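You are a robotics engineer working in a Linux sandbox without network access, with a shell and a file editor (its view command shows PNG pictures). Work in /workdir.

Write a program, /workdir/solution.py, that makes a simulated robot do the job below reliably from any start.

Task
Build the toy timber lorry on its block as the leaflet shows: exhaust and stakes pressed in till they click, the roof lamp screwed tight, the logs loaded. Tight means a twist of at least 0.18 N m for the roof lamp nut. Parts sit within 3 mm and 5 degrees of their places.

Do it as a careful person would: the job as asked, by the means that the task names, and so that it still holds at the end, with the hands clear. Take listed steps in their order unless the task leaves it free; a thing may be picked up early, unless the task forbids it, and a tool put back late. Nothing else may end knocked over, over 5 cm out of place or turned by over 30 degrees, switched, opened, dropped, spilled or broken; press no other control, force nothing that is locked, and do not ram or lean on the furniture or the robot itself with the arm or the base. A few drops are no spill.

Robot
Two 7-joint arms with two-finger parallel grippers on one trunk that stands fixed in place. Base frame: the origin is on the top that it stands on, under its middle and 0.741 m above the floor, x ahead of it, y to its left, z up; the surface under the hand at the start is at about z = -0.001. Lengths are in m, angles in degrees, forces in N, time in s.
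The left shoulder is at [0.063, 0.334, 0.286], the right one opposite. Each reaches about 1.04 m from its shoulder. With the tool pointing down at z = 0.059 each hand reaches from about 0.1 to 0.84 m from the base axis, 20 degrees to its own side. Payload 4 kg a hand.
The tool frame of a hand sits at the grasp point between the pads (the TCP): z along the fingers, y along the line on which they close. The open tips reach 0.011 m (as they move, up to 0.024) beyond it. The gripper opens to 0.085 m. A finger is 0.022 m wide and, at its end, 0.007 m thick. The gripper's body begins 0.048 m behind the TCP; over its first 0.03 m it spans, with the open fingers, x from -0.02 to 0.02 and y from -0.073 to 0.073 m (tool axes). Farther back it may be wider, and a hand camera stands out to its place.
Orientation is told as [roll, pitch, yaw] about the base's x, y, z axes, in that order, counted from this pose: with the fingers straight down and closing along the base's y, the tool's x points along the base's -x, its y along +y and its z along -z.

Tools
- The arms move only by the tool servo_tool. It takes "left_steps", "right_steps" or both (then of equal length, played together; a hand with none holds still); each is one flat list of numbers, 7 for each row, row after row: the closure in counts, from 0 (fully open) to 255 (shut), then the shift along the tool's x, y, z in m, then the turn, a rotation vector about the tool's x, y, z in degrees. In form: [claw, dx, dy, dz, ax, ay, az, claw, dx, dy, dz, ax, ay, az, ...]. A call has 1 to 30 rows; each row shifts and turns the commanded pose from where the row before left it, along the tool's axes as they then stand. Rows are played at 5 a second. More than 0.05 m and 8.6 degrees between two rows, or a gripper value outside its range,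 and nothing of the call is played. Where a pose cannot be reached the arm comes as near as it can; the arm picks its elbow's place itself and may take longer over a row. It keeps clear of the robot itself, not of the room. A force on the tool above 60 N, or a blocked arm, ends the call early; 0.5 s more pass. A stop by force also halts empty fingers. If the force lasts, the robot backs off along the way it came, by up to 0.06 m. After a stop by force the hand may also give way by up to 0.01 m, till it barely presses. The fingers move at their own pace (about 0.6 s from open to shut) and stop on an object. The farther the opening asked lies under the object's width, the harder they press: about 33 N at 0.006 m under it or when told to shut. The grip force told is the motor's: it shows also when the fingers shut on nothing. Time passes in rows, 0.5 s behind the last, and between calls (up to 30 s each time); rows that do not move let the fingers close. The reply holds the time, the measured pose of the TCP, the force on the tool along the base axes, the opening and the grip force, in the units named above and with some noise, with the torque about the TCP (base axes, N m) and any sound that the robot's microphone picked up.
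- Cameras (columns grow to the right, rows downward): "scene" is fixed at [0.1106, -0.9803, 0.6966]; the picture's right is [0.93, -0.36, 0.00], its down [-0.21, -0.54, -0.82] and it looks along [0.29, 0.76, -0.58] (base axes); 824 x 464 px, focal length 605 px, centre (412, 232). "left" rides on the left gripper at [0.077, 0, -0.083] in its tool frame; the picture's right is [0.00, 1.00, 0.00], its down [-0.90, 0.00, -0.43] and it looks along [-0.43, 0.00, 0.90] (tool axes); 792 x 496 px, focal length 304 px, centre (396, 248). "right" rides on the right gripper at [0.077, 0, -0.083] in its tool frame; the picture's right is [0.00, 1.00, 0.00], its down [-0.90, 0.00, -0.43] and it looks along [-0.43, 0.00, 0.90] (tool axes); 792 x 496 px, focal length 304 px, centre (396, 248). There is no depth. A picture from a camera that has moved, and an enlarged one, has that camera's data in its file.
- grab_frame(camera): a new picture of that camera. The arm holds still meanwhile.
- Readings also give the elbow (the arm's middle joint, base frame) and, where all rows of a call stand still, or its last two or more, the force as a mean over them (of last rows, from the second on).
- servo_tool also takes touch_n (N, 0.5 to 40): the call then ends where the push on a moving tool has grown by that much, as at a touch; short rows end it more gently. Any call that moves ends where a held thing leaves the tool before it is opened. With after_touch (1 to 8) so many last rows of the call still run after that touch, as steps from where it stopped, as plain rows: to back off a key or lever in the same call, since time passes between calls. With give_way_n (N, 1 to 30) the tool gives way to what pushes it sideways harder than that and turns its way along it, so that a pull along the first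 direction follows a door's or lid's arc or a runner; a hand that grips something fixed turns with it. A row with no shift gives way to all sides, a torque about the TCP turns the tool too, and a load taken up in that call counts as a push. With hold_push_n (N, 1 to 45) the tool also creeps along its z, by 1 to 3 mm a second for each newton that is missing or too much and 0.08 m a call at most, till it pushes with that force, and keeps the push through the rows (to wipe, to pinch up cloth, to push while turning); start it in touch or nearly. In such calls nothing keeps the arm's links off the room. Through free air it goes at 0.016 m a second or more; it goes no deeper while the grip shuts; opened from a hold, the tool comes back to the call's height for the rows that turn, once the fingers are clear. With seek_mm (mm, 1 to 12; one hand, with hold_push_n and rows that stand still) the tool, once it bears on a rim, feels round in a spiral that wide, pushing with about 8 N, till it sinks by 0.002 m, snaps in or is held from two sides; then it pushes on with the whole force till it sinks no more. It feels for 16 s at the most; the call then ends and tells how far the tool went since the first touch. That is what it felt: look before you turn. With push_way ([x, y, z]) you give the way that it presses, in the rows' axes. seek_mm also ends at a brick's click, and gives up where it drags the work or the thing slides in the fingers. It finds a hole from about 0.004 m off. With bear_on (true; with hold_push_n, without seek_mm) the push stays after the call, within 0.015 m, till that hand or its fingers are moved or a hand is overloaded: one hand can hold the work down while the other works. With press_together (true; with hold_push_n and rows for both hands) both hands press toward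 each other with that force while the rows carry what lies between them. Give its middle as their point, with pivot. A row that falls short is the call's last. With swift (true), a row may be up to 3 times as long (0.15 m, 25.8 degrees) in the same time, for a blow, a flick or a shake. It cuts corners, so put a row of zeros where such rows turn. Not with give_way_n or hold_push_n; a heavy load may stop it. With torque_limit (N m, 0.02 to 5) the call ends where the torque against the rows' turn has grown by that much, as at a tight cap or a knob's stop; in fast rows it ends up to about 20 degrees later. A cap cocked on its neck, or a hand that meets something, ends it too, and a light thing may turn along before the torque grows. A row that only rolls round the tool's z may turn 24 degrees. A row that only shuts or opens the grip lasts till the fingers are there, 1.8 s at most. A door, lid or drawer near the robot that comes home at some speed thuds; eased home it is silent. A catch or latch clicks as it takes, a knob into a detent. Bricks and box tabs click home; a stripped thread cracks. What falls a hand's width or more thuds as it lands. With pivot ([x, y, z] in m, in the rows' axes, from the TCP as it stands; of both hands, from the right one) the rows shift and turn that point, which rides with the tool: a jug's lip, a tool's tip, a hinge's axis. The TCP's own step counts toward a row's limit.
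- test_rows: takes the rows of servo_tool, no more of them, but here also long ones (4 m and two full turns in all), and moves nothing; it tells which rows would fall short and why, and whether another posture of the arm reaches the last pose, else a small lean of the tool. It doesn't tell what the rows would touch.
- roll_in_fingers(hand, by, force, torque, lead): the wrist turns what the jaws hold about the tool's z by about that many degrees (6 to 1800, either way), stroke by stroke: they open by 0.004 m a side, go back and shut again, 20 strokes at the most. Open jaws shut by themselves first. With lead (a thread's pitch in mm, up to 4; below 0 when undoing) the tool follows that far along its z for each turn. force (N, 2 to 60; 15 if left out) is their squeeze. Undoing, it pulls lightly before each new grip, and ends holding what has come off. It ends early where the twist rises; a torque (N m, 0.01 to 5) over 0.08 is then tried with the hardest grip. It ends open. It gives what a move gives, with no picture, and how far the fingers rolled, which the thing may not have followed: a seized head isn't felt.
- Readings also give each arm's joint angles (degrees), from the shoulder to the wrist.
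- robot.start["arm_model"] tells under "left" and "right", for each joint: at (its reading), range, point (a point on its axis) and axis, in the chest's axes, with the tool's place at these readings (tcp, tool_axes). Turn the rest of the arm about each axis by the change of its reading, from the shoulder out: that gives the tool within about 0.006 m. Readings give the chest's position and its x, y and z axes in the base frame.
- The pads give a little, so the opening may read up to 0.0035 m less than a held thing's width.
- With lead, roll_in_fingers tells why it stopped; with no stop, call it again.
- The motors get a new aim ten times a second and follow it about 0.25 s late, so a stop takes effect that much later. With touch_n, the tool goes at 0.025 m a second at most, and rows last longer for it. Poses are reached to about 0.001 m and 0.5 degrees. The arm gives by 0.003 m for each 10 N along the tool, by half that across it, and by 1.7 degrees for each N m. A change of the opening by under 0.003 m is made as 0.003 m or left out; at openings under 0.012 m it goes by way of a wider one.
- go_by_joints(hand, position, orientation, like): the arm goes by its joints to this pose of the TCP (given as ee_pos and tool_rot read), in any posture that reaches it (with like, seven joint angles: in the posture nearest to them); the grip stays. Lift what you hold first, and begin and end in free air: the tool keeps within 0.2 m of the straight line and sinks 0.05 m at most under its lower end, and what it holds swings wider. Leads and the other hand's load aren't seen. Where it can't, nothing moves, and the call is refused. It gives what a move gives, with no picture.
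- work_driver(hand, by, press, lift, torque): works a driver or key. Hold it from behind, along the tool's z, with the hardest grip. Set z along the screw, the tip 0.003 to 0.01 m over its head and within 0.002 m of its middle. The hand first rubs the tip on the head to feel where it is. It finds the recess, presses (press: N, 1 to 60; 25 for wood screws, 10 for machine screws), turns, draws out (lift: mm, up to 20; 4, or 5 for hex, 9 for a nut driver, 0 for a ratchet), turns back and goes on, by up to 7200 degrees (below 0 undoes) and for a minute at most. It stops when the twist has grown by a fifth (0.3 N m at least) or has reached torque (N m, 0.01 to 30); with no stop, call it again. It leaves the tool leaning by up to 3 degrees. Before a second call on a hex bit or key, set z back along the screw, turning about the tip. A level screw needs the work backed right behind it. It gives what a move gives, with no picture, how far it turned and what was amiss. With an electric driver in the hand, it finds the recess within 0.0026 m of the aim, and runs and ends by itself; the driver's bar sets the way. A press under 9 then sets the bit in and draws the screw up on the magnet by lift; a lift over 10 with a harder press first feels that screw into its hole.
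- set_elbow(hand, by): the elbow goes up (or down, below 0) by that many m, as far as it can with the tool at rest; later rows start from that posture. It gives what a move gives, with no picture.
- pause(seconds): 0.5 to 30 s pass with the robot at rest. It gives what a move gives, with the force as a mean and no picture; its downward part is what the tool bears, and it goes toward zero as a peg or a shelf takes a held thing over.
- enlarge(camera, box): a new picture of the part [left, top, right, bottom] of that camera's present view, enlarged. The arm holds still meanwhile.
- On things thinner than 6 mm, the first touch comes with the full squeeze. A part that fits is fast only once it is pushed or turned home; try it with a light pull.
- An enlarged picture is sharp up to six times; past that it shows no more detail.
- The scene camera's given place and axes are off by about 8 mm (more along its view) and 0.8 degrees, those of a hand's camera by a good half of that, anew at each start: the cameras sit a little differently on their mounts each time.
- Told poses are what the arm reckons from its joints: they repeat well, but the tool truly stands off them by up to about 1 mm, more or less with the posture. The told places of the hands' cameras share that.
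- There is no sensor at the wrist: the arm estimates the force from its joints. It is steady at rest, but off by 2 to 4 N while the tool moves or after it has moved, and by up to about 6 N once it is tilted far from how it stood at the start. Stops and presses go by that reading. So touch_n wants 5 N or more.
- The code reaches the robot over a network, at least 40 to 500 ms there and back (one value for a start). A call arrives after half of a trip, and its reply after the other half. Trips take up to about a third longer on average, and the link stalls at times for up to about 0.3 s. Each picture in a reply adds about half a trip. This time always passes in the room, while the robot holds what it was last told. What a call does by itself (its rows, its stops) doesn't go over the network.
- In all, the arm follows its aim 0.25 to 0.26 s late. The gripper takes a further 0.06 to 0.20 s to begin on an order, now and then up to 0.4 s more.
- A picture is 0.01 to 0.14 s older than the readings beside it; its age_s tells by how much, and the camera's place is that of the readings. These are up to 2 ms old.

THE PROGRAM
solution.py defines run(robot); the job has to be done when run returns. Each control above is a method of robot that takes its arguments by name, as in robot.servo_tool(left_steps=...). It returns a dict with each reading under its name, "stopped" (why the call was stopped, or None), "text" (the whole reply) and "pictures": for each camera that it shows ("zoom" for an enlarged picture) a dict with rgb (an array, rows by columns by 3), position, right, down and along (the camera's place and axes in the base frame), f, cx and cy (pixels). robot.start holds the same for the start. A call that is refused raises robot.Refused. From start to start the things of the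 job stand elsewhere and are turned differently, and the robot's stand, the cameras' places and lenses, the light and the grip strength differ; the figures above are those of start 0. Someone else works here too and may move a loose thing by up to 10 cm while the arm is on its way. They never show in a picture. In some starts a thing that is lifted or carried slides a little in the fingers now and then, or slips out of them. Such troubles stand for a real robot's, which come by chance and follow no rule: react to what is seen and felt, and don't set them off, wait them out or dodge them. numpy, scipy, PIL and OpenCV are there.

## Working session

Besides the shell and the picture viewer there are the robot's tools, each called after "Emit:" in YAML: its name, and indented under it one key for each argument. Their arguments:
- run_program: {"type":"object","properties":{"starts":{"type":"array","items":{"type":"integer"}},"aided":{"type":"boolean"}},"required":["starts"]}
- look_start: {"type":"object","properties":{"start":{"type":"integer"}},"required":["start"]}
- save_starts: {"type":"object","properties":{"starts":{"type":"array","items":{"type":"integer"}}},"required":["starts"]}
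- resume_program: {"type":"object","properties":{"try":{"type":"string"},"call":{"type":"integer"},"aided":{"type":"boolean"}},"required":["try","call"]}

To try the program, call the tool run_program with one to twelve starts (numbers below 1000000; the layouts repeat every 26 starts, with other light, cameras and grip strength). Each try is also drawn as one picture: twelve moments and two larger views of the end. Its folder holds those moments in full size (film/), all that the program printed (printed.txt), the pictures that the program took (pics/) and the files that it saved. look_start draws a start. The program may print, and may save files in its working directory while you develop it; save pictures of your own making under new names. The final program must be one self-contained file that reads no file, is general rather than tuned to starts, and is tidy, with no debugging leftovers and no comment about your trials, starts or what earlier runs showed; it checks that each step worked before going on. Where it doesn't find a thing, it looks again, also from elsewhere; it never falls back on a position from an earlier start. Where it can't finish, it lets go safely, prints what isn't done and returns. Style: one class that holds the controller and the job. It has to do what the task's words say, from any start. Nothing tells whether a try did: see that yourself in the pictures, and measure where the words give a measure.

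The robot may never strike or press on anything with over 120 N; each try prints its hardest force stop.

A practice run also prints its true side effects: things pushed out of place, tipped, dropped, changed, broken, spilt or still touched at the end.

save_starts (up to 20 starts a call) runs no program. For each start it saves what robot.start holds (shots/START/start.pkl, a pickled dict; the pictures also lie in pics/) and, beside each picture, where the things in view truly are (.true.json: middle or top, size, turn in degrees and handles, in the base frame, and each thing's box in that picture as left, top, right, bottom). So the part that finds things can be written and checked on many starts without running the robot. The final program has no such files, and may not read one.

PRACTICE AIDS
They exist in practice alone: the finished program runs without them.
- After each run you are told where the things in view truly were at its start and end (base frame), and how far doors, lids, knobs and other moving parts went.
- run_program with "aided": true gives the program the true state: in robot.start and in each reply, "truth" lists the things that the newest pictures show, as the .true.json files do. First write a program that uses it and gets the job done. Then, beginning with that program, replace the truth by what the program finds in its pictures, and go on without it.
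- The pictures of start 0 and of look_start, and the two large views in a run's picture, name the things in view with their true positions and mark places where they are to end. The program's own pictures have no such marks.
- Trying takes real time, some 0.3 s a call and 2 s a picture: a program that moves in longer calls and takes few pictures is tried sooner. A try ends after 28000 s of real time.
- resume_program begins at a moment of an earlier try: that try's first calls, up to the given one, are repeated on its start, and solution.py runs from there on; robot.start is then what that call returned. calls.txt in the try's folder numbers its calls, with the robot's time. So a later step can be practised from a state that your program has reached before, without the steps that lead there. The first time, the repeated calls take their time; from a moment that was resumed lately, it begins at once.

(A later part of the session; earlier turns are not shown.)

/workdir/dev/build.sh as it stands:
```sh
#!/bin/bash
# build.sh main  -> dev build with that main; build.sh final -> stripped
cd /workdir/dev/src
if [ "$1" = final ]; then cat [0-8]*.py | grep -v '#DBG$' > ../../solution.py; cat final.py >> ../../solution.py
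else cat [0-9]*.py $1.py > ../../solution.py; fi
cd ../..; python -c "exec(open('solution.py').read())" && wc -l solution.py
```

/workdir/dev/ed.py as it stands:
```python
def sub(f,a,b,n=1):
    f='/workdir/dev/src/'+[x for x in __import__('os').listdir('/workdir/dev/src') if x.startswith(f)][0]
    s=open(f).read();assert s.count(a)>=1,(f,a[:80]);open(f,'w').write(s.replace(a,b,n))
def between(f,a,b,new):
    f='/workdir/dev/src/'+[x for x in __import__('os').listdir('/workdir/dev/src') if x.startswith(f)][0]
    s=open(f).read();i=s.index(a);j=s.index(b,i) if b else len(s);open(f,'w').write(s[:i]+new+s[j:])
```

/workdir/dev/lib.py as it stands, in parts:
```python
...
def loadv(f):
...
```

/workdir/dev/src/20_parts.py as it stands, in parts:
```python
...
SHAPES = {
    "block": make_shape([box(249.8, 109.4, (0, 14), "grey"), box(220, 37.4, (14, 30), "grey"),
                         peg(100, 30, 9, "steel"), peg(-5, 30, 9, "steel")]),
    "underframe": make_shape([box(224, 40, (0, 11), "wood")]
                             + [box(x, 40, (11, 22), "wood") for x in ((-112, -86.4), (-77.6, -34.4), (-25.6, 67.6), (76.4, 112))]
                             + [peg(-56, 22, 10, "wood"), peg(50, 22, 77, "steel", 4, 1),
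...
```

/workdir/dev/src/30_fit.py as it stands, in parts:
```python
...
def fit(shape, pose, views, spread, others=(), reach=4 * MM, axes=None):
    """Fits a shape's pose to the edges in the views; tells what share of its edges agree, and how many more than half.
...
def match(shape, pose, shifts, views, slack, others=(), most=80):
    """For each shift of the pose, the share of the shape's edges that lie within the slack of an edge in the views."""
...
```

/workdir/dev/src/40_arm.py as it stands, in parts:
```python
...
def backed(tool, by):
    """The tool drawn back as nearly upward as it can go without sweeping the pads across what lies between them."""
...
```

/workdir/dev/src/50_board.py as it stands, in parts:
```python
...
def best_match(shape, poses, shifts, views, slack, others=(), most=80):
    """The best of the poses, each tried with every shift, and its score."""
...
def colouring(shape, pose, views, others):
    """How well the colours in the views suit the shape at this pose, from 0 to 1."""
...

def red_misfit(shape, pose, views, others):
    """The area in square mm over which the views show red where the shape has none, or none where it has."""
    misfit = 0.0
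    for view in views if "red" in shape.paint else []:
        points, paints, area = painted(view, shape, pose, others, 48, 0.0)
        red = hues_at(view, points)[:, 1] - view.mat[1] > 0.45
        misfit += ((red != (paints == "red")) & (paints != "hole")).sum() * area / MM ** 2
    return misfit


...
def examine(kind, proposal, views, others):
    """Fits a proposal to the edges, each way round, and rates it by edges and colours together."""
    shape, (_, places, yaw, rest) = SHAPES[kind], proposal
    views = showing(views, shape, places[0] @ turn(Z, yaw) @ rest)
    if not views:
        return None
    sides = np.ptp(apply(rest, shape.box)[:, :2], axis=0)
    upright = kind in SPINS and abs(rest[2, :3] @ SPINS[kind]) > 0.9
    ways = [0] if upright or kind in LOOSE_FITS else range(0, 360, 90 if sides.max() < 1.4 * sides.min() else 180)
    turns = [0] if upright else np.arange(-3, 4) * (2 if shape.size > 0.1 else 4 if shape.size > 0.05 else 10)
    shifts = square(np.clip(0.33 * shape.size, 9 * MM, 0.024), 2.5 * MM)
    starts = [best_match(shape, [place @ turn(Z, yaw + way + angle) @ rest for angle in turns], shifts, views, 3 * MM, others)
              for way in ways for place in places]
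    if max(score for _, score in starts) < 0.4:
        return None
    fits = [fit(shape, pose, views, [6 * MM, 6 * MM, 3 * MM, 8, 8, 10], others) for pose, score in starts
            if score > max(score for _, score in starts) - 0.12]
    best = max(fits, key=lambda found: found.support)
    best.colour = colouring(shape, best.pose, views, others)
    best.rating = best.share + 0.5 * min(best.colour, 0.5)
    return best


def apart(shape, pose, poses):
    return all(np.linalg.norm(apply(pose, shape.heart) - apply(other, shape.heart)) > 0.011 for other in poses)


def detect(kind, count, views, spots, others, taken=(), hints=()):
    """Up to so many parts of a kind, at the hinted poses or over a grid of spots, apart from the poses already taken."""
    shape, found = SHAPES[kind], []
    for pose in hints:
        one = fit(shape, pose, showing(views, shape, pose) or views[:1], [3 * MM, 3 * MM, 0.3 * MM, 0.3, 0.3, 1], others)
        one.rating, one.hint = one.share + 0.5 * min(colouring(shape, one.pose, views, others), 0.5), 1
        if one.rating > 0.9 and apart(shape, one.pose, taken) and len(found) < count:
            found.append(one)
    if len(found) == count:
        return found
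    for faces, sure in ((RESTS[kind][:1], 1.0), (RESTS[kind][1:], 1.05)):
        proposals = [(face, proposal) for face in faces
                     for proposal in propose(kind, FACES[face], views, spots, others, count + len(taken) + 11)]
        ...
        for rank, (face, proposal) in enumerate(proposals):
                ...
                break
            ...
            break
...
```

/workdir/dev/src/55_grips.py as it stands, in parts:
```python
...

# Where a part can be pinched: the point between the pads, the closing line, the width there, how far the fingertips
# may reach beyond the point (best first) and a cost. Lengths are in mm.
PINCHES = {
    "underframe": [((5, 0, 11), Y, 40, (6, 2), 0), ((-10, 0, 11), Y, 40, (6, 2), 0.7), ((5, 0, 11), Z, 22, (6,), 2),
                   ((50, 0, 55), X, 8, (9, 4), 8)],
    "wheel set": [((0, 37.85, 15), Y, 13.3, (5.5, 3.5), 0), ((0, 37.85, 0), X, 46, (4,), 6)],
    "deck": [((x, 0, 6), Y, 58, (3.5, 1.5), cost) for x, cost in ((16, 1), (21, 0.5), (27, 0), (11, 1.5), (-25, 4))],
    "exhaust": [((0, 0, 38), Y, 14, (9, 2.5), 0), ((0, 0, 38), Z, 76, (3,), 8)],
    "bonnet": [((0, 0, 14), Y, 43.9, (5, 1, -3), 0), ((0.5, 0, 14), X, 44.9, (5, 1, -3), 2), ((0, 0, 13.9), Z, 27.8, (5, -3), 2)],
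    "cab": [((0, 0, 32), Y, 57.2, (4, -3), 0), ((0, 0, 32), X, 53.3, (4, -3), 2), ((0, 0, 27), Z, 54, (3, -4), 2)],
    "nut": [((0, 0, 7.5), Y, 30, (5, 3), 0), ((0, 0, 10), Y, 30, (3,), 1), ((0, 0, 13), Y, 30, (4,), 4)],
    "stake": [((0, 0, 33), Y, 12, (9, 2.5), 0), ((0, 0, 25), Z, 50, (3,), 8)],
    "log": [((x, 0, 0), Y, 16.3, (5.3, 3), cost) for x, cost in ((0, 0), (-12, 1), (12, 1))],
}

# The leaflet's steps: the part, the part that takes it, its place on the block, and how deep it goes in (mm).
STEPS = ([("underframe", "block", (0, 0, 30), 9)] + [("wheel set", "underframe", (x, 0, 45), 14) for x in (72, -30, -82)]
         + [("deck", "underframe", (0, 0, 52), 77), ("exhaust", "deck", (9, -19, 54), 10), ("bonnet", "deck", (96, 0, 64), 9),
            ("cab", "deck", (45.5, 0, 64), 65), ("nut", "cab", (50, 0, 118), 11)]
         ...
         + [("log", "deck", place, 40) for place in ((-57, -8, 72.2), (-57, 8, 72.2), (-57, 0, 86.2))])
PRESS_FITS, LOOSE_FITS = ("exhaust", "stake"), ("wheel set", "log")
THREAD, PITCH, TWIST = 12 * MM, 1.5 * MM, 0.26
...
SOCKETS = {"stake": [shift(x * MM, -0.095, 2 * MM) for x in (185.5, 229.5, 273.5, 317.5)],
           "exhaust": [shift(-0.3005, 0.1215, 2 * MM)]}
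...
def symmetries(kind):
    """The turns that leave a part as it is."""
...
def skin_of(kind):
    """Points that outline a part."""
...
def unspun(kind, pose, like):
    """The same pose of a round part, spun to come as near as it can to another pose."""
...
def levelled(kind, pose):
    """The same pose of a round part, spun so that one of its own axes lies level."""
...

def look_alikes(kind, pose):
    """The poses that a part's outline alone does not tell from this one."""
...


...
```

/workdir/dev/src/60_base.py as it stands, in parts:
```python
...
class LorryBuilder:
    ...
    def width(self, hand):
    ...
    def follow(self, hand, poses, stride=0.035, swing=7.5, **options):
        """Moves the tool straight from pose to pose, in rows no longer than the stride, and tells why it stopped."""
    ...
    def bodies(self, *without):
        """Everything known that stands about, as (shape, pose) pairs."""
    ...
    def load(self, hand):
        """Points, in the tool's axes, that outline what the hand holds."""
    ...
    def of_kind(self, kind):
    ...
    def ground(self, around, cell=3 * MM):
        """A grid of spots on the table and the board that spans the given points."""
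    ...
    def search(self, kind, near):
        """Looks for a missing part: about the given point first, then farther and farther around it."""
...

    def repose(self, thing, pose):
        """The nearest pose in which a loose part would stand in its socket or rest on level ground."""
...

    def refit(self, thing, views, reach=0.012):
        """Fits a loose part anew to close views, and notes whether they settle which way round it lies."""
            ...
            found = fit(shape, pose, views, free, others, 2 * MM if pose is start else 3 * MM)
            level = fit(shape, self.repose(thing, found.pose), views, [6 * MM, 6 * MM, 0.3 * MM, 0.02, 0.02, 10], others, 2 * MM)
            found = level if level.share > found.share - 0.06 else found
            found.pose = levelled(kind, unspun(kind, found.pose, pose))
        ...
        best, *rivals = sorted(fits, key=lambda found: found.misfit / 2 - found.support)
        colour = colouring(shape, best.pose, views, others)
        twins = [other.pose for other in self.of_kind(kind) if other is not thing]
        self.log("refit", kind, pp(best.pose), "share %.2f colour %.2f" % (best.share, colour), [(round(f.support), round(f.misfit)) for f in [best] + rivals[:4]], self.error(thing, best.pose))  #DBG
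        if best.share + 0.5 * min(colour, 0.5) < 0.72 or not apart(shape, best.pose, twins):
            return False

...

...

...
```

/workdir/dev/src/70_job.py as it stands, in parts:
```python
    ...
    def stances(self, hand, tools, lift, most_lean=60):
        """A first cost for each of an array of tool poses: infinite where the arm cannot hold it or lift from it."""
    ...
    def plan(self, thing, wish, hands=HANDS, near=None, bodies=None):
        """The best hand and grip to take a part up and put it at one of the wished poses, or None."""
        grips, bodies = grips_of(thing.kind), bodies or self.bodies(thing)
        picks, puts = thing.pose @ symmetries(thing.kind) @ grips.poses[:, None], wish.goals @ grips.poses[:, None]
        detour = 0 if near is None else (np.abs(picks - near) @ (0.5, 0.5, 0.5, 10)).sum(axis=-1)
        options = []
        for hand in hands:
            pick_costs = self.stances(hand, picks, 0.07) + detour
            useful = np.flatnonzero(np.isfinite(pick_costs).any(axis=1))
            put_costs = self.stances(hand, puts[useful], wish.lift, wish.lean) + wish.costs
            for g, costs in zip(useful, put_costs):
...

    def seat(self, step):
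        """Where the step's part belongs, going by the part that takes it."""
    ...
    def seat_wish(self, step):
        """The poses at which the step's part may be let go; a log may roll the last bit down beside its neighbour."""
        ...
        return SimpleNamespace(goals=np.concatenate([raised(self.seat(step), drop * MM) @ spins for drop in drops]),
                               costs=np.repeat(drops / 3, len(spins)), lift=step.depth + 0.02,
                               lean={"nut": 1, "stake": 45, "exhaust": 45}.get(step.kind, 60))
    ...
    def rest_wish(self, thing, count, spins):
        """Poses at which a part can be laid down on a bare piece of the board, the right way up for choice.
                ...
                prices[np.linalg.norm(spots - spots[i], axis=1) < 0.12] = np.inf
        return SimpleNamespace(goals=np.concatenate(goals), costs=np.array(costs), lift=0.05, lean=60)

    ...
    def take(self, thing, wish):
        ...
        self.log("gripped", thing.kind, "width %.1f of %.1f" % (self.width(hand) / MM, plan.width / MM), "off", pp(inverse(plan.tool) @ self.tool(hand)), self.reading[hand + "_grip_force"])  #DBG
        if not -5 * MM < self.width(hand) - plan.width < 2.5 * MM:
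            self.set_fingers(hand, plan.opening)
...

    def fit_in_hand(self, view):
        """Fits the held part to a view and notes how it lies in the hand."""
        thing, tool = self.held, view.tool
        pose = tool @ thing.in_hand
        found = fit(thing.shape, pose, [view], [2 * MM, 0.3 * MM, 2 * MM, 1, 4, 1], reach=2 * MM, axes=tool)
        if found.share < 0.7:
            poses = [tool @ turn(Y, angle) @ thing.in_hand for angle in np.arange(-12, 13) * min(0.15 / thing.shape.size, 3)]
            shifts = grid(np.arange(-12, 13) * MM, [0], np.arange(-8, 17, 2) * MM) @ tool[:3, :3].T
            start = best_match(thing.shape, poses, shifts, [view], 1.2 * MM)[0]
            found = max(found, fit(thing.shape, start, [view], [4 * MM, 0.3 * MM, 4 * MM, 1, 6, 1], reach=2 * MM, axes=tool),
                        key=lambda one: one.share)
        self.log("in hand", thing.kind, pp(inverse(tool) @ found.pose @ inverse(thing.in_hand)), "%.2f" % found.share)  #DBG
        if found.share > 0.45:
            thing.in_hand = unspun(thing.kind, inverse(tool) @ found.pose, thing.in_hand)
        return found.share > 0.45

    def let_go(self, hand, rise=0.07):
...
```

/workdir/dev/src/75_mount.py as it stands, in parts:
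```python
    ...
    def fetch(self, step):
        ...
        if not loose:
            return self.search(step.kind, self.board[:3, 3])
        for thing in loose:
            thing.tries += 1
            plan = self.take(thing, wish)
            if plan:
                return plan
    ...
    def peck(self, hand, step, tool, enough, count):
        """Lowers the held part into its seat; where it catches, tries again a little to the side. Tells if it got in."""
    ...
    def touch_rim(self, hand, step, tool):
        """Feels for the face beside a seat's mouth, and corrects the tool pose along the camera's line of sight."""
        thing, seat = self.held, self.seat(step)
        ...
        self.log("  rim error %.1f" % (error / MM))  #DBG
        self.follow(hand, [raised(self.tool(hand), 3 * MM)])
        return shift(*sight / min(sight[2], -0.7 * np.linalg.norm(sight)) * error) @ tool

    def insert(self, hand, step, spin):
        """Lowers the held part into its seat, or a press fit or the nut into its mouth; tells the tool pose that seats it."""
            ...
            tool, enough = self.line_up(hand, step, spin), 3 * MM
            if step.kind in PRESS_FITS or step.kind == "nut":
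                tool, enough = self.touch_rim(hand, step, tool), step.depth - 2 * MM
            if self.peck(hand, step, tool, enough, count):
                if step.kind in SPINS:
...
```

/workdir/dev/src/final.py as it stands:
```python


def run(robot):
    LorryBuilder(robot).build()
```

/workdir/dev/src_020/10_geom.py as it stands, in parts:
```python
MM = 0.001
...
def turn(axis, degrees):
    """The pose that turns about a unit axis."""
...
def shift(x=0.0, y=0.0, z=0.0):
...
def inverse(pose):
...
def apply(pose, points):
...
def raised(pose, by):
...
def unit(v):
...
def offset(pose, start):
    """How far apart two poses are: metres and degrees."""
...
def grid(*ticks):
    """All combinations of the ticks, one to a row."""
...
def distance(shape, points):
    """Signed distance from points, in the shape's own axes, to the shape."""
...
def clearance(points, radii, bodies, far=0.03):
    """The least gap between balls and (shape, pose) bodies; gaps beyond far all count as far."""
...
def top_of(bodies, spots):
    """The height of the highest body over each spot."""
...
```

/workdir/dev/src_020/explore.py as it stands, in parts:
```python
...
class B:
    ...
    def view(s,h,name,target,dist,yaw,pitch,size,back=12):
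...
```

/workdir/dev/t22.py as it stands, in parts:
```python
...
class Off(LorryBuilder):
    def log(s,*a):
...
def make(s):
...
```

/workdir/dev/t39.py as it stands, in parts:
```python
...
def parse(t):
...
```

View /workdir/dev/m.png

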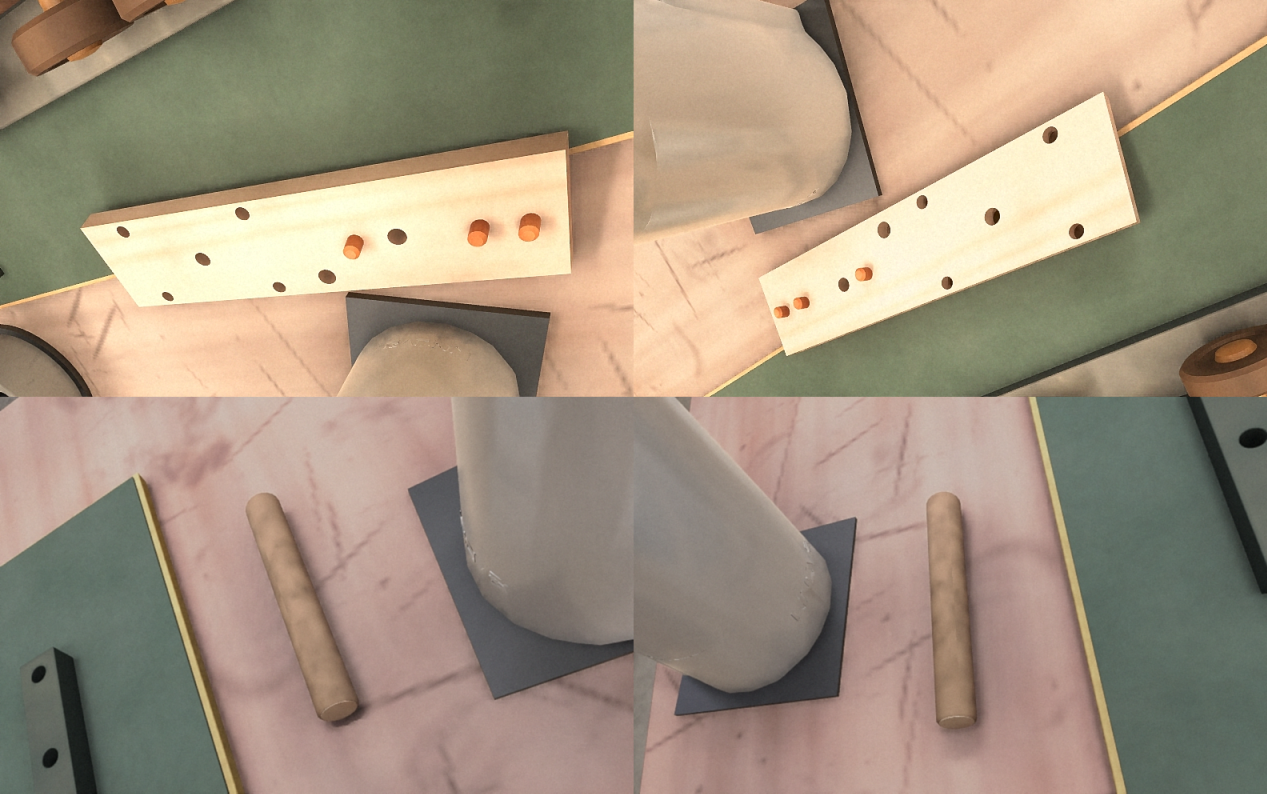

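```bash
cd /workdir/dev; cat > p.py <<'E'
from ed import *
between('55','# Where a part can be pinched','# The leaflet\'s steps','''# Where a part can be pinched: the point between the pads, the closing line, the width there, how far the fingertips
# may reach beyond the point (best first) and a cost. Lengths are in mm. A makeshift only serves to lay the part anew.
MAKESHIFT = 10
PINCHES = {
    "underframe": [((5, 0, 11), Y, 40, (6, 2), 0), ((-10, 0, 11), Y, 40, (6, 2), 0.7), ((5, 0, 11), Z, 22, (6,), 2),
                   ((50, 0, 55), X, 8, (9, 4), MAKESHIFT)] + [((x, 0, 11), Y, 40, (6, 2), MAKESHIFT) for x in (-56, -98, 94)],
    "wheel set": [((0, 37.85, 15), Y, 13.3, (5.5, 3.5), 0), ((0, 37.85, 0), X, 46, (4,), 6), ((0, 0, 0), X, 8, (9, 5), MAKESHIFT)],
    "deck": [((x, 0, 6), Y, 58, (3.5, 1.5), cost) for x, cost in ((16, 1), (21, 0.5), (27, 0), (11, 1.5), (-25, 4))]
            + [((x, 0, 6), Y, 58, (3.5, 1.5), MAKESHIFT + abs(x) / 30) for x in (-100, -60, 65, 100)],
    "exhaust": [((0, 0, 38), Y, 14, (9, 2.5), 0), ((0, 0, 38), Z, 76, (3,), MAKESHIFT)],
    "bonnet": [((0, 0, 14), Y, 43.9, (5, 1, -3), 0), ((0.5, 0, 14), X, 44.9, (5, 1, -3), 2), ((0, 0, 13.9), Z, 27.8, (5, -3), 2)],
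    "cab": [((0, 0, 32), Y, 57.2, (4, -3), 0), ((0, 0, 32), X, 53.3, (4, -3), 2), ((0, 0, 27), Z, 54, (3, -4), 2)],
    "nut": [((0, 0, 7.5), Y, 30, (5, 3), 0), ((0, 0, 10), Y, 30, (3,), 1), ((0, 0, 13), Y, 30, (4,), MAKESHIFT)],
    "stake": [((0, 0, 33), Y, 12, (9, 2.5), 0), ((0, 0, 25), Z, 50, (3,), MAKESHIFT), ((0, 0, 18), Y, 12, (9, 2.5), MAKESHIFT)],
    "log": [((x, 0, 0), Y, 16.3, (5.3, 3, 1.8), cost) for x, cost in ((0, 0), (12, 1), (40, MAKESHIFT))],
}

''')
sub('55','def look_alikes(','''def squared(kind, pose):
    """The pose of a part, tipped about its heart until one of its own axes is upright."""
    pose = levelled(kind, pose)
    up = np.abs(pose[2, :3]).argmax()
    axis, heart = np.cross(pose[:3, up] * np.sign(pose[2, up]), Z), apply(pose, SHAPES[kind].heart)
    return shift(*heart) @ turn(unit(axis), np.degrees(np.arcsin(np.linalg.norm(axis)))) @ shift(*-heart) @ pose


def look_alikes(''')
between('60','    def repose(','    def refit(','''    def repose(self, thing, pose, eye):
        """The nearest pose, as seen from the eye, in which a loose part would stand in its socket or rest on level ground."""
        for socket in SOCKETS.get(thing.kind, []):
            if offset(pose, self.board @ socket)[0] < 8 * MM and pose[2, 2] > 0.95:
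                return shift(*pose[:2, 3], (self.board @ socket)[2, 3])
        pose = squared(thing.kind, pose)
        body, sight = apply(pose, grid(*np.linspace(thing.shape.low, thing.shape.high, 14).T)), unit(eye - pose[:3, 3])
        return shift(*sight / max(sight[2], 0.5) * (np.median(top_of(self.bodies(thing), body)) - body[:, 2].min())) @ pose

    def afloat(self, thing, pose):
        """How far a part at this pose would hang over, or sink into, what is under it."""
        skin = apply(pose, skin_of(thing.kind))
        return abs(clearance(skin, np.zeros(len(skin)), self.bodies(thing)))

''')
sub('60','''            level = fit(shape, self.repose(thing, found.pose), views, [6 * MM, 6 * MM, 0.3 * MM, 0.02, 0.02, 10], others, 2 * MM)
''','''            found.share -= 0.04 * max(self.afloat(thing, found.pose) / MM - 2, 0)
            level = fit(shape, self.repose(thing, found.pose, views[-1].camera[:3, 3]), views,
                        [6 * MM, 6 * MM, 0.3 * MM, 0.02, 0.02, 10], others, 2 * MM)
''')
sub('60','''        if best.share + 0.5 * min(colour, 0.5) < 0.72 or not apart(shape, best.pose, twins):''','''        if rating(shape, best, views, others) < 0.72 or not apart(shape, best.pose, twins):''')
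sub('60','''        colour = colouring(shape, best.pose, views, others)
''','')
sub('60','"share %.2f colour %.2f" % (best.share, colour)','"share %.2f rating %.2f" % (best.share, rating(shape, best, views, others))')
sub('50','''    best.colour = colouring(shape, best.pose, views, others)
    best.rating = best.share + 0.5 * min(best.colour, 0.5)
''','''    best.rating = rating(shape, best, views, others)
''')
sub('50','one.share + 0.5 * min(colouring(shape, one.pose, views, others), 0.5), 1','rating(shape, one, views, others), 1')
sub('50','def red_misfit(','''def rating(shape, found, views, others):
    """Rates a fit by edges and colours together. Edges that run on beyond the ends of a log belong to something else."""
    value = found.share + 0.5 * min(colouring(shape, found.pose, views, others), 0.5)
    if shape is SHAPES["log"]:
        here, *slid = match(shape, found.pose, np.outer((0, -0.025, 0.025), found.pose[:3, 0]), views, 0.5 * MM, others)
        value -= 2.5 * max(min(slid) / (here + 1e-6) - 0.75, 0)
    return value


def red_misfit(''')
between('50','def apart(','def detect(','''def apart(shape, pose, poses):
    """Whether a part at the pose leaves room for its like at the other poses."""
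    core = np.r_[[shape.heart], shape.bulges[:, :3]]
    return all(np.linalg.norm(points[0] - shape.heart) > 0.011 and (distance(shape, points) < 0).mean() < 0.2
               for points in (apply(inverse(other) @ pose, core) for other in poses))


''')
sub('70','''        picks, puts = thing.pose @ symmetries(thing.kind) @ grips.poses[:, None], wish.goals @ grips.poses[:, None]
        detour = 0 if near is None else (np.abs(picks - near) @ (0.5, 0.5, 0.5, 10)).sum(axis=-1)
        options = []
        for hand in hands:
            pick_costs = self.stances(hand, picks, 0.07) + detour
            useful = np.flatnonzero(np.isfinite(pick_costs).any(axis=1))
''','''        spins, level = symmetries(thing.kind), unspun(thing.kind, squared(thing.kind, thing.pose), thing.pose)
        poses = np.concatenate([pose @ spins for pose in [thing.pose] + [level] * (wish.rough and offset(level, thing.pose)[1] > 6)])
        picks, puts = poses @ grips.poses[:, None], wish.goals @ grips.poses[:, None]
        detour = 0 if near is None else (np.abs(picks - near) @ (0.5, 0.5, 0.5, 10)).sum(axis=-1)
        options = []
        for hand in hands:
            pick_costs = self.stances(hand, picks, 0.07) + detour + MAKESHIFT * (np.arange(len(poses)) >= len(spins))
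            useful = np.flatnonzero(np.isfinite(pick_costs).any(axis=1) & (wish.rough | (grips.costs < MAKESHIFT)))
''')
sub('70','''        """The best hand and grip to take a part up and put it at one of the wished poses, or None."""''','''        """The best hand and grip to take a part up and put it at one of the wished poses, or None.

        For a rough wish a makeshift will do, and a part that lies aslant may be gripped as if it lay level.
        """''')
sub('70','[level] * (wish.rough and offset(level, thing.pose)[1] > 6)])','[level] * int(wish.rough and offset(level, thing.pose)[1] > 6)])')
sub('70',"lift=step.depth + 0.02,","lift=step.depth + 0.02, rough=False,")
sub('70',"lift=0.05, lean=60)","lift=0.05, rough=True, lean=60)")
sub('70',"if not -5 * MM < self.width(hand) - plan.width < 2.5 * MM:","if abs(self.width(hand) - plan.width) > 5 * MM:")
between('70','    def fit_in_hand(','        self.log("in hand"','''    def fit_in_hand(self, view):
        """Fits the held part to a view and notes how it lies in the hand.

        The outline of a small round part tells little of its distance, so that is taken to slide only up or down.
        """
        thing, tool, small = self.held, view.tool, self.held.kind in UPRIGHTS
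        up = backed(tool, 1)[:3, 3] - tool[:3, 3]
        axes = np.c_[np.cross(tool[:3, 1], up), tool[:3, 1], up]
        spread = [0.1 * MM, 0.3 * MM, MM, 0.3, 0.2, 0.3] if small else [2 * MM, 0.3 * MM, 2 * MM, 1, 4, 1]
        found = fit(thing.shape, tool @ thing.in_hand, [view], spread, reach=2 * MM, axes=axes)
        if found.share < 0.7:
            poses = [tool @ turn(Y, angle) @ thing.in_hand for angle in np.arange(-12, 13) * min(0.15 / thing.shape.size, 2)]
            shifts = grid([0] if small else np.arange(-12, 13), [0], np.arange(-16, 9)) * MM @ axes.T
            slid = fit(thing.shape, best_match(thing.shape, poses, shifts, [view], 1.2 * MM)[0], [view], spread, reach=2 * MM, axes=axes)
            found = slid if slid.share > found.share + 0.12 * small else found
''')
sub('55','PRESS_FITS, LOOSE_FITS = ("exhaust", "stake"), ("wheel set", "log")','PRESS_FITS, LOOSE_FITS, UPRIGHTS = ("exhaust", "stake"), ("wheel set", "log"), ("exhaust", "stake", "nut")')
sub('75','''        self.follow(hand, [raised(self.tool(hand), 3 * MM)])
        return shift(''','''        self.follow(hand, [raised(self.tool(hand), 3 * MM)])
        if abs(error) > 6 * MM:
            return None
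        return shift(''')
sub('75','''"""Feels for the face beside a seat's mouth, and corrects the tool pose along the camera's line of sight."""''','''"""Feels for the face beside a seat's mouth, and tells the tool pose, corrected along the camera's line of sight, or None."""''')
sub('75','''            if step.kind in PRESS_FITS or step.kind == "nut":''','''            if step.kind in UPRIGHTS:''')
sub('75','''            if self.peck(hand, step, tool, enough, count):''','''            if tool is not None and self.peck(hand, step, tool, enough, count):''')
sub('75','''            return self.search(step.kind, self.board[:3, 3])
''','''            return self.search(step.kind, self.board[:3, 3])
        block = self.of_kind("block")[0]
        loose = [thing for thing in loose
                 if np.isfinite(top_of([(block.shape, block.pose)], apply(thing.pose, [thing.shape.heart]))[0])] or loose
''')
E
PYTHONPATH=. python p.py; ./build.sh main; cat t14.py; cat > t37.py <<'E'
from t22 import *
from t39 import parse
b=make(6);b.verbose=True
for step in b.steps[:4]:
    l=[t for t in b.of_kind(step.kind) if not t.placed]
    if l: th=l[0];th.pose=b.seat(step);th.placed=True
th=b.of_kind('deck')[0];th.pose=parse('152.4 -266.7 5.7 | 12.0 1.6 -80.1')
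t=time.time();b.plan(th,b.seat_wish(b.steps[4]));b.plan(th,b.rest_wish(th,2,symmetries(th.kind)[::9]));print(time.time()-t)
b=make(11);b.verbose=True
for step in b.steps[:15]:
    l=sorted([t for t in b.of_kind(step.kind) if not t.placed],key=lambda t:-t.pose[0,3])
    if l: th=l[0];th.pose=b.seat(step);th.placed=True
th=[t for t in b.of_kind('log') if not t.placed][0]
for p in ('171.4 -351.1 5.4 | 8.9 5.6 96.7','171.7 -349.6 6.6 | 0.0 0.0 94.9'):
  th.pose=parse(p)
  t=time.time();b.plan(th,b.seat_wish(b.steps[15]));b.plan(th,b.rest_wish(th,2,symmetries(th.kind)[::9]));print(time.time()-t)
E
python t37.py 2>&1 | grep -v Warn
```

```text
2045 solution.py
from lib import *
def test(run,s,verbose=False):
    V=survey_views(run);TT=[truth_pose(t) for t in run_truth(run,s) if t['name'] in NAMES];t0=time.time()
    B=fit_board(locate_board(V)[0],V).pose;L=fit_leaflet(B,V).pose
    floor=[(TABLE,raised(B,-.01)),(BOARD,B)];others=[(STAND,np.eye(4)),(LEAFLET,L),(BOARD,B)]
    for v in V: note_backdrop(v,B,others)
    c=apply(B,corners([-.62,-.42,0],[.55,.45,0]));xs,ys=[np.arange(c[:,i].min(),c[:,i].max(),.003) for i in(0,1)]
    spots=grid(xs,ys,[0]);spots[:,2]=np.minimum(top_of(floor,spots),B[2,3]);spots=spots.reshape(len(xs),len(ys),3)
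    out=[]
    for k,n in COUNTS.items():
        t=time.time();F=detect(k,n,V,spots,others);o=k[:4]+':'
        for f in F:
            sh=SHAPES[k];e=[(np.linalg.norm(apply(f.pose,sh.centre)-apply(T,sh.centre))*1e3,T) for kk,T in TT if kk==k]
            if not e: o+=' (%.2f,%.2f)?'%(f.share,f.colour)
            else:
                d,T=min(e,key=lambda x:x[0]);ang=offset(f.pose,T)[1] if k not in SPINS else angle_between(f.pose[:3,:3]@SPINS[k],T[:3,:3]@SPINS[k])
                if k in('log','wheel set'): ang=min(ang,180-ang)
                o+=' %.2f,%.2f'%(f.share,f.colour)+('' if d<6 and ang<16 else ' BAD(%.0f,%.0f)'%(d,ang))
            others.append((sh,f.pose))
        if len(F)<n: o+=' MISSING'
        out.append(o+' %.0fs'%(time.time()-t))
    print(s,'%.0fs'%(time.time()-t0),' | '.join(out),flush=True)
if __name__=='__main__':
  for r in sys.argv[1:]: test('../runs/'+r,int(r.split('start')[1]))
    plan deck NONE
    plan deck left 26.3 grip [-22.    0.   25.8] [180. -15.   0.] pick [ 147.5 -245.4   31.3] [180.  -15.  -80.3] put [ 386.9 -105.    30.8] [-180.  -15.  -73.] 72
1.0426051616668701
    plan log left 7.9 grip [12.   0.  23.2] [180.   0.   0.] pick [ 176.1 -360.3   29.4] [171.1  -5.6 -83.3] put [352.4 -93.5 117.9] [180.   0. -83.] 30
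    plan log left 7.9 grip [12.   0.  23.2] [180.   0.   0.] pick [ 176.1 -360.3   29.4] [171.1  -5.6 -83.3] put [451.3  -9.7  40.3] [180.   0. -82.] 30
1.4408283233642578
    plan log left 6.6 grip [ 0.   0.  23.2] [180.   0.   0.] pick [ 175.7 -349.3   29.4] [170.    0.  -85.1] put [350.9 -81.6 117.9] [180.   0. -83.] 30
    plan log left 6.6 grip [ 0.   0.  23.2] [180.   0. 180.] pick [ 175.7 -349.3   29.4] [170.    0.  -85.1] put [449.7   2.1  40.3] [180.   0.  98.] 30
1.20986008644104
```

```bash
cd /workdir/dev; sed -i 's/f.colour/f.rating/g' t14.py; sed -i 's/max(min(slid) \/ (here/max(np.mean(slid) \/ (here/' src/50_board.py; cat > t40.py <<'E'
from t39 import *
for run in sys.argv[1:]:
    clocks={}
    for f in sorted(glob.glob(f'../runs/{run}/v*.pkl')): clocks['%.0f'%pickle.load(open(f,'rb'))['read']['clock']]=f
    o=[[],[]]
    for l in open(f'../runs/{run}/log.txt'):
        m=re.search(r' (\d+)s c\d+\] refit log \((.*?)\) share (\S+) .* err \[(.*?)\]',l)
        if m and m[1] in clocks and float(m[3])>0.5:
            v=loadv(clocks[m[1]]);P=fit(SHAPES['log'],parse(m[2]),[v],[2*MM]*3+[1]*3,reach=2*MM).pose;e=np.linalg.norm([float(x) for x in m[4].split()])
            h,*s=match(SHAPES['log'],P,np.outer((0,-.025,.025),P[:3,0]),[v],.5*MM);o[int(e>10)].append('%.2f'%(np.mean(s)/h))
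    print(run,'true',*o[0],'\n   FALSE',*o[1])
E
python t40.py 023_start2 023_start11 021_start5 021_start0 020_start3 020_start7; grep -n 'def survey_views' -A8 lib.py
```

```text
023_start2 true 0.66 0.68 0.69 0.69 0.70 
   FALSE 0.87 1.00 1.02 0.99 0.94 0.77 0.99 1.00 1.01 0.82 0.91 0.90 0.98 0.91 0.95 0.85 0.90 0.78 0.98 0.97 0.93 0.98 0.97
023_start11 true 0.65 0.70 0.66 0.69 0.72 0.69 0.71 0.65 0.70 0.71 0.66 0.67 0.70 0.66 0.67 0.68 0.68 0.68 0.66 0.77 0.79 0.67 0.66 0.74 0.68 0.66 0.76 0.64 0.72 0.67 0.69 0.67 0.66 
   FALSE 0.77 0.75 0.75 0.76 0.72 0.75 0.73 0.74
021_start5 true 0.71 0.70 0.69 0.69 0.67 0.72 
   FALSE
021_start0 true 0.69 0.66 0.72 0.68 0.68 0.68 
   FALSE
020_start3 true 0.71 0.71 0.79 0.64 0.68 0.69 0.56 0.72 0.73 
   FALSE
020_start7 true 0.70 0.70 0.64 0.67 0.67 0.72 0.72 
   FALSE
39:def survey_views(run): return [loadv(f) for f in sorted(glob.glob(run+'/v00[0-5].pkl'))]
40-def run_truth(run,s):
41-    T={(t['name'],tuple(t['centre'])):t for t in shot_truth(s%26)} if not os.path.exists(run+'/truth.pkl') else {}
42-    if os.path.exists(run+'/truth.pkl'): T={(t['name'],tuple(t['centre'])):t for t in pickle.load(open(run+'/truth.pkl','rb'))}
43-    return list(T.values())
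44-def truth_pose(t):
45-    k=NAMES[t['name']];sh=SHAPES[k];R=turn(Z,t['yaw']+180)
46-    if k=='nut' and t['tilt']>60: R=R@turn(Y,t['tilt'])
47-    return k,shift(*t['centre'])@R@shift(*-sh.centre)
```

```bash
cd /workdir/dev; sed -i 's/value -= 2.5 \* max(np.mean(slid) \/ (here + 1e-6) - 0.75, 0)/value -= 3 * max(np.mean(slid) \/ (here + 1e-6) - 0.77, 0)/' src/50_board.py; (python t14.py 023_start2 023_start4 023_start6 023_start11 020_start1 020_start3 020_start7 > o1.txt 2>&1 &); python t14.py 021_start0 021_start5 021_start10 020_start8 020_start9 021_start2 020_start4 > o2.txt 2>&1; sleep 20; cat o1.txt o2.txt | sed 's/ [0-9]*s |/ |/g; s/0\.[0-9]*,//g'
```

```text
2 38s bloc: 1.21 | deck: 1.17 | unde: 1.09 | bonn: 1.15 | cab: 1.08 | whee: 1.06 1.05 1.03 | log: 1.22 1.05 0.98 | nut: 1.21 | stak: 1.22 1.21 1.20 1.20 | exha: (1.15)? 3s
4 59s bloc: 1.21 | deck: 0.98 | unde: 1.11 | bonn: 1.10 | cab: 1.19 | whee: 1.06 1.03 1.00 | log: 1.15 1.09 1.07 | nut: 1.23 | stak: 1.21 1.20 1.17 1.07 | exha: (1.15)? 3s
6 39s bloc: 1.22 | deck: 1.09 | unde: 1.12 | bonn: 1.13 | cab: 1.17 | whee: 1.11 1.07 1.05 | log: 1.17 1.16 1.09 | nut: 1.04 BAD(6,91) | stak: 1.22 1.21 1.21 1.20 | exha: 1.20 3s
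11 38s bloc: 1.21 | deck: 1.16 | unde: 1.10 | bonn: 1.09 | cab: 1.12 | whee: 1.09 1.05 1.05 | log: 1.20 1.18 1.17 | nut: 1.18 | stak: 1.22 1.22 1.21 1.21 | exha: 1.16 2s
1 41s bloc: 1.21 | deck: 1.18 | unde: 1.14 | bonn: 1.11 BAD(1,90) | cab: 1.16 BAD(1,19) | whee: 1.03 1.02 1.00 | log: 1.16 1.15 1.00 | nut: 1.22 | stak: 1.23 1.22 1.21 1.20 | exha: (1.20)? 2s
3 40s bloc: 1.17 | deck: 1.19 | unde: 1.05 | bonn: 1.01 BAD(3,91) | cab: 1.22 | whee: 1.04 1.00 0.97 | log: 1.17 1.14 1.03 | nut: 1.07 | stak: 1.22 1.21 1.20 1.09 | exha: (1.15)? 2s
7 38s bloc: 1.21 | deck: 1.10 | unde: 1.12 | bonn: 1.11 BAD(1,90) | cab: 1.14 | whee: 1.06 1.05 1.04 | log: 1.17 1.12 1.10 | nut: 1.10 | stak: 1.24 1.23 1.23 1.23 | exha: 1.23 BAD(7,0) 3s
0 42s bloc: 1.21 | deck: 1.14 | unde: 1.11 | bonn: 1.18 | cab: 1.03 | whee: 1.06 1.04 0.98 | log: 1.16 1.14 1.05 | nut: 1.23 | stak: 1.21 1.20 1.19 1.18 | exha: (1.16)? 2s
5 36s bloc: 1.21 | deck: 1.21 | unde: 1.08 | bonn: 1.03 BAD(1,91) | cab: 1.14 | whee: 1.07 1.05 1.04 | log: 1.13 1.13 1.12 | nut: 1.21 BAD(4,26) | stak: 1.22 1.22 1.21 1.21 | exha: (1.17)? 1s
10 38s bloc: 1.20 | deck: 1.18 | unde: 1.06 | bonn: 1.19 | cab: 1.12 | whee: 1.05 1.05 0.98 | log: 1.17 1.13 1.03 | nut: 1.08 | stak: 1.23 1.20 1.18 BAD(6,6) 1.10 | exha: 1.15 2s
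8 38s bloc: 1.21 | deck: 1.20 | unde: 1.13 | bonn: 1.11 | cab: 1.14 | whee: 1.07 1.06 1.05 | log: 1.17 1.17 1.10 | nut: 1.12 | stak: 1.23 1.23 1.23 1.22 | exha: (1.15)? 2s
9 38s bloc: 1.22 | deck: 1.19 | unde: 1.08 | bonn: 1.12 | cab: 1.16 | whee: 1.07 1.07 1.05 | log: 1.16 1.15 1.13 | nut: 1.23 | stak: 1.23 1.23 1.22 1.07 | exha: 1.17 3s
2 44s bloc: 1.21 | deck: 1.18 | unde: 1.08 | bonn: 1.14 | cab: 1.09 | whee: 1.05 1.04 0.99 | log: 1.18 1.01 BAD(6,18) 0.81 | nut: 1.20 | stak: 1.21 1.21 1.21 0.97 BAD(409,3) | exha: (1.15)? 2s
4 57s bloc: 1.21 | deck: 0.98 | unde: 1.11 | bonn: 1.09 BAD(2,91) | cab: 1.19 | whee: 1.04 1.04 1.00 | log: 1.14 1.10 1.07 | nut: 1.24 | stak: 1.21 1.19 1.17 1.10 | exha: (1.14)? 1s
```

```bash
cd /workdir/dev; sed -i '/self.log("unwind"/d' src/60_base.py; ./build.sh main
```

```text
2044 solution.py
```

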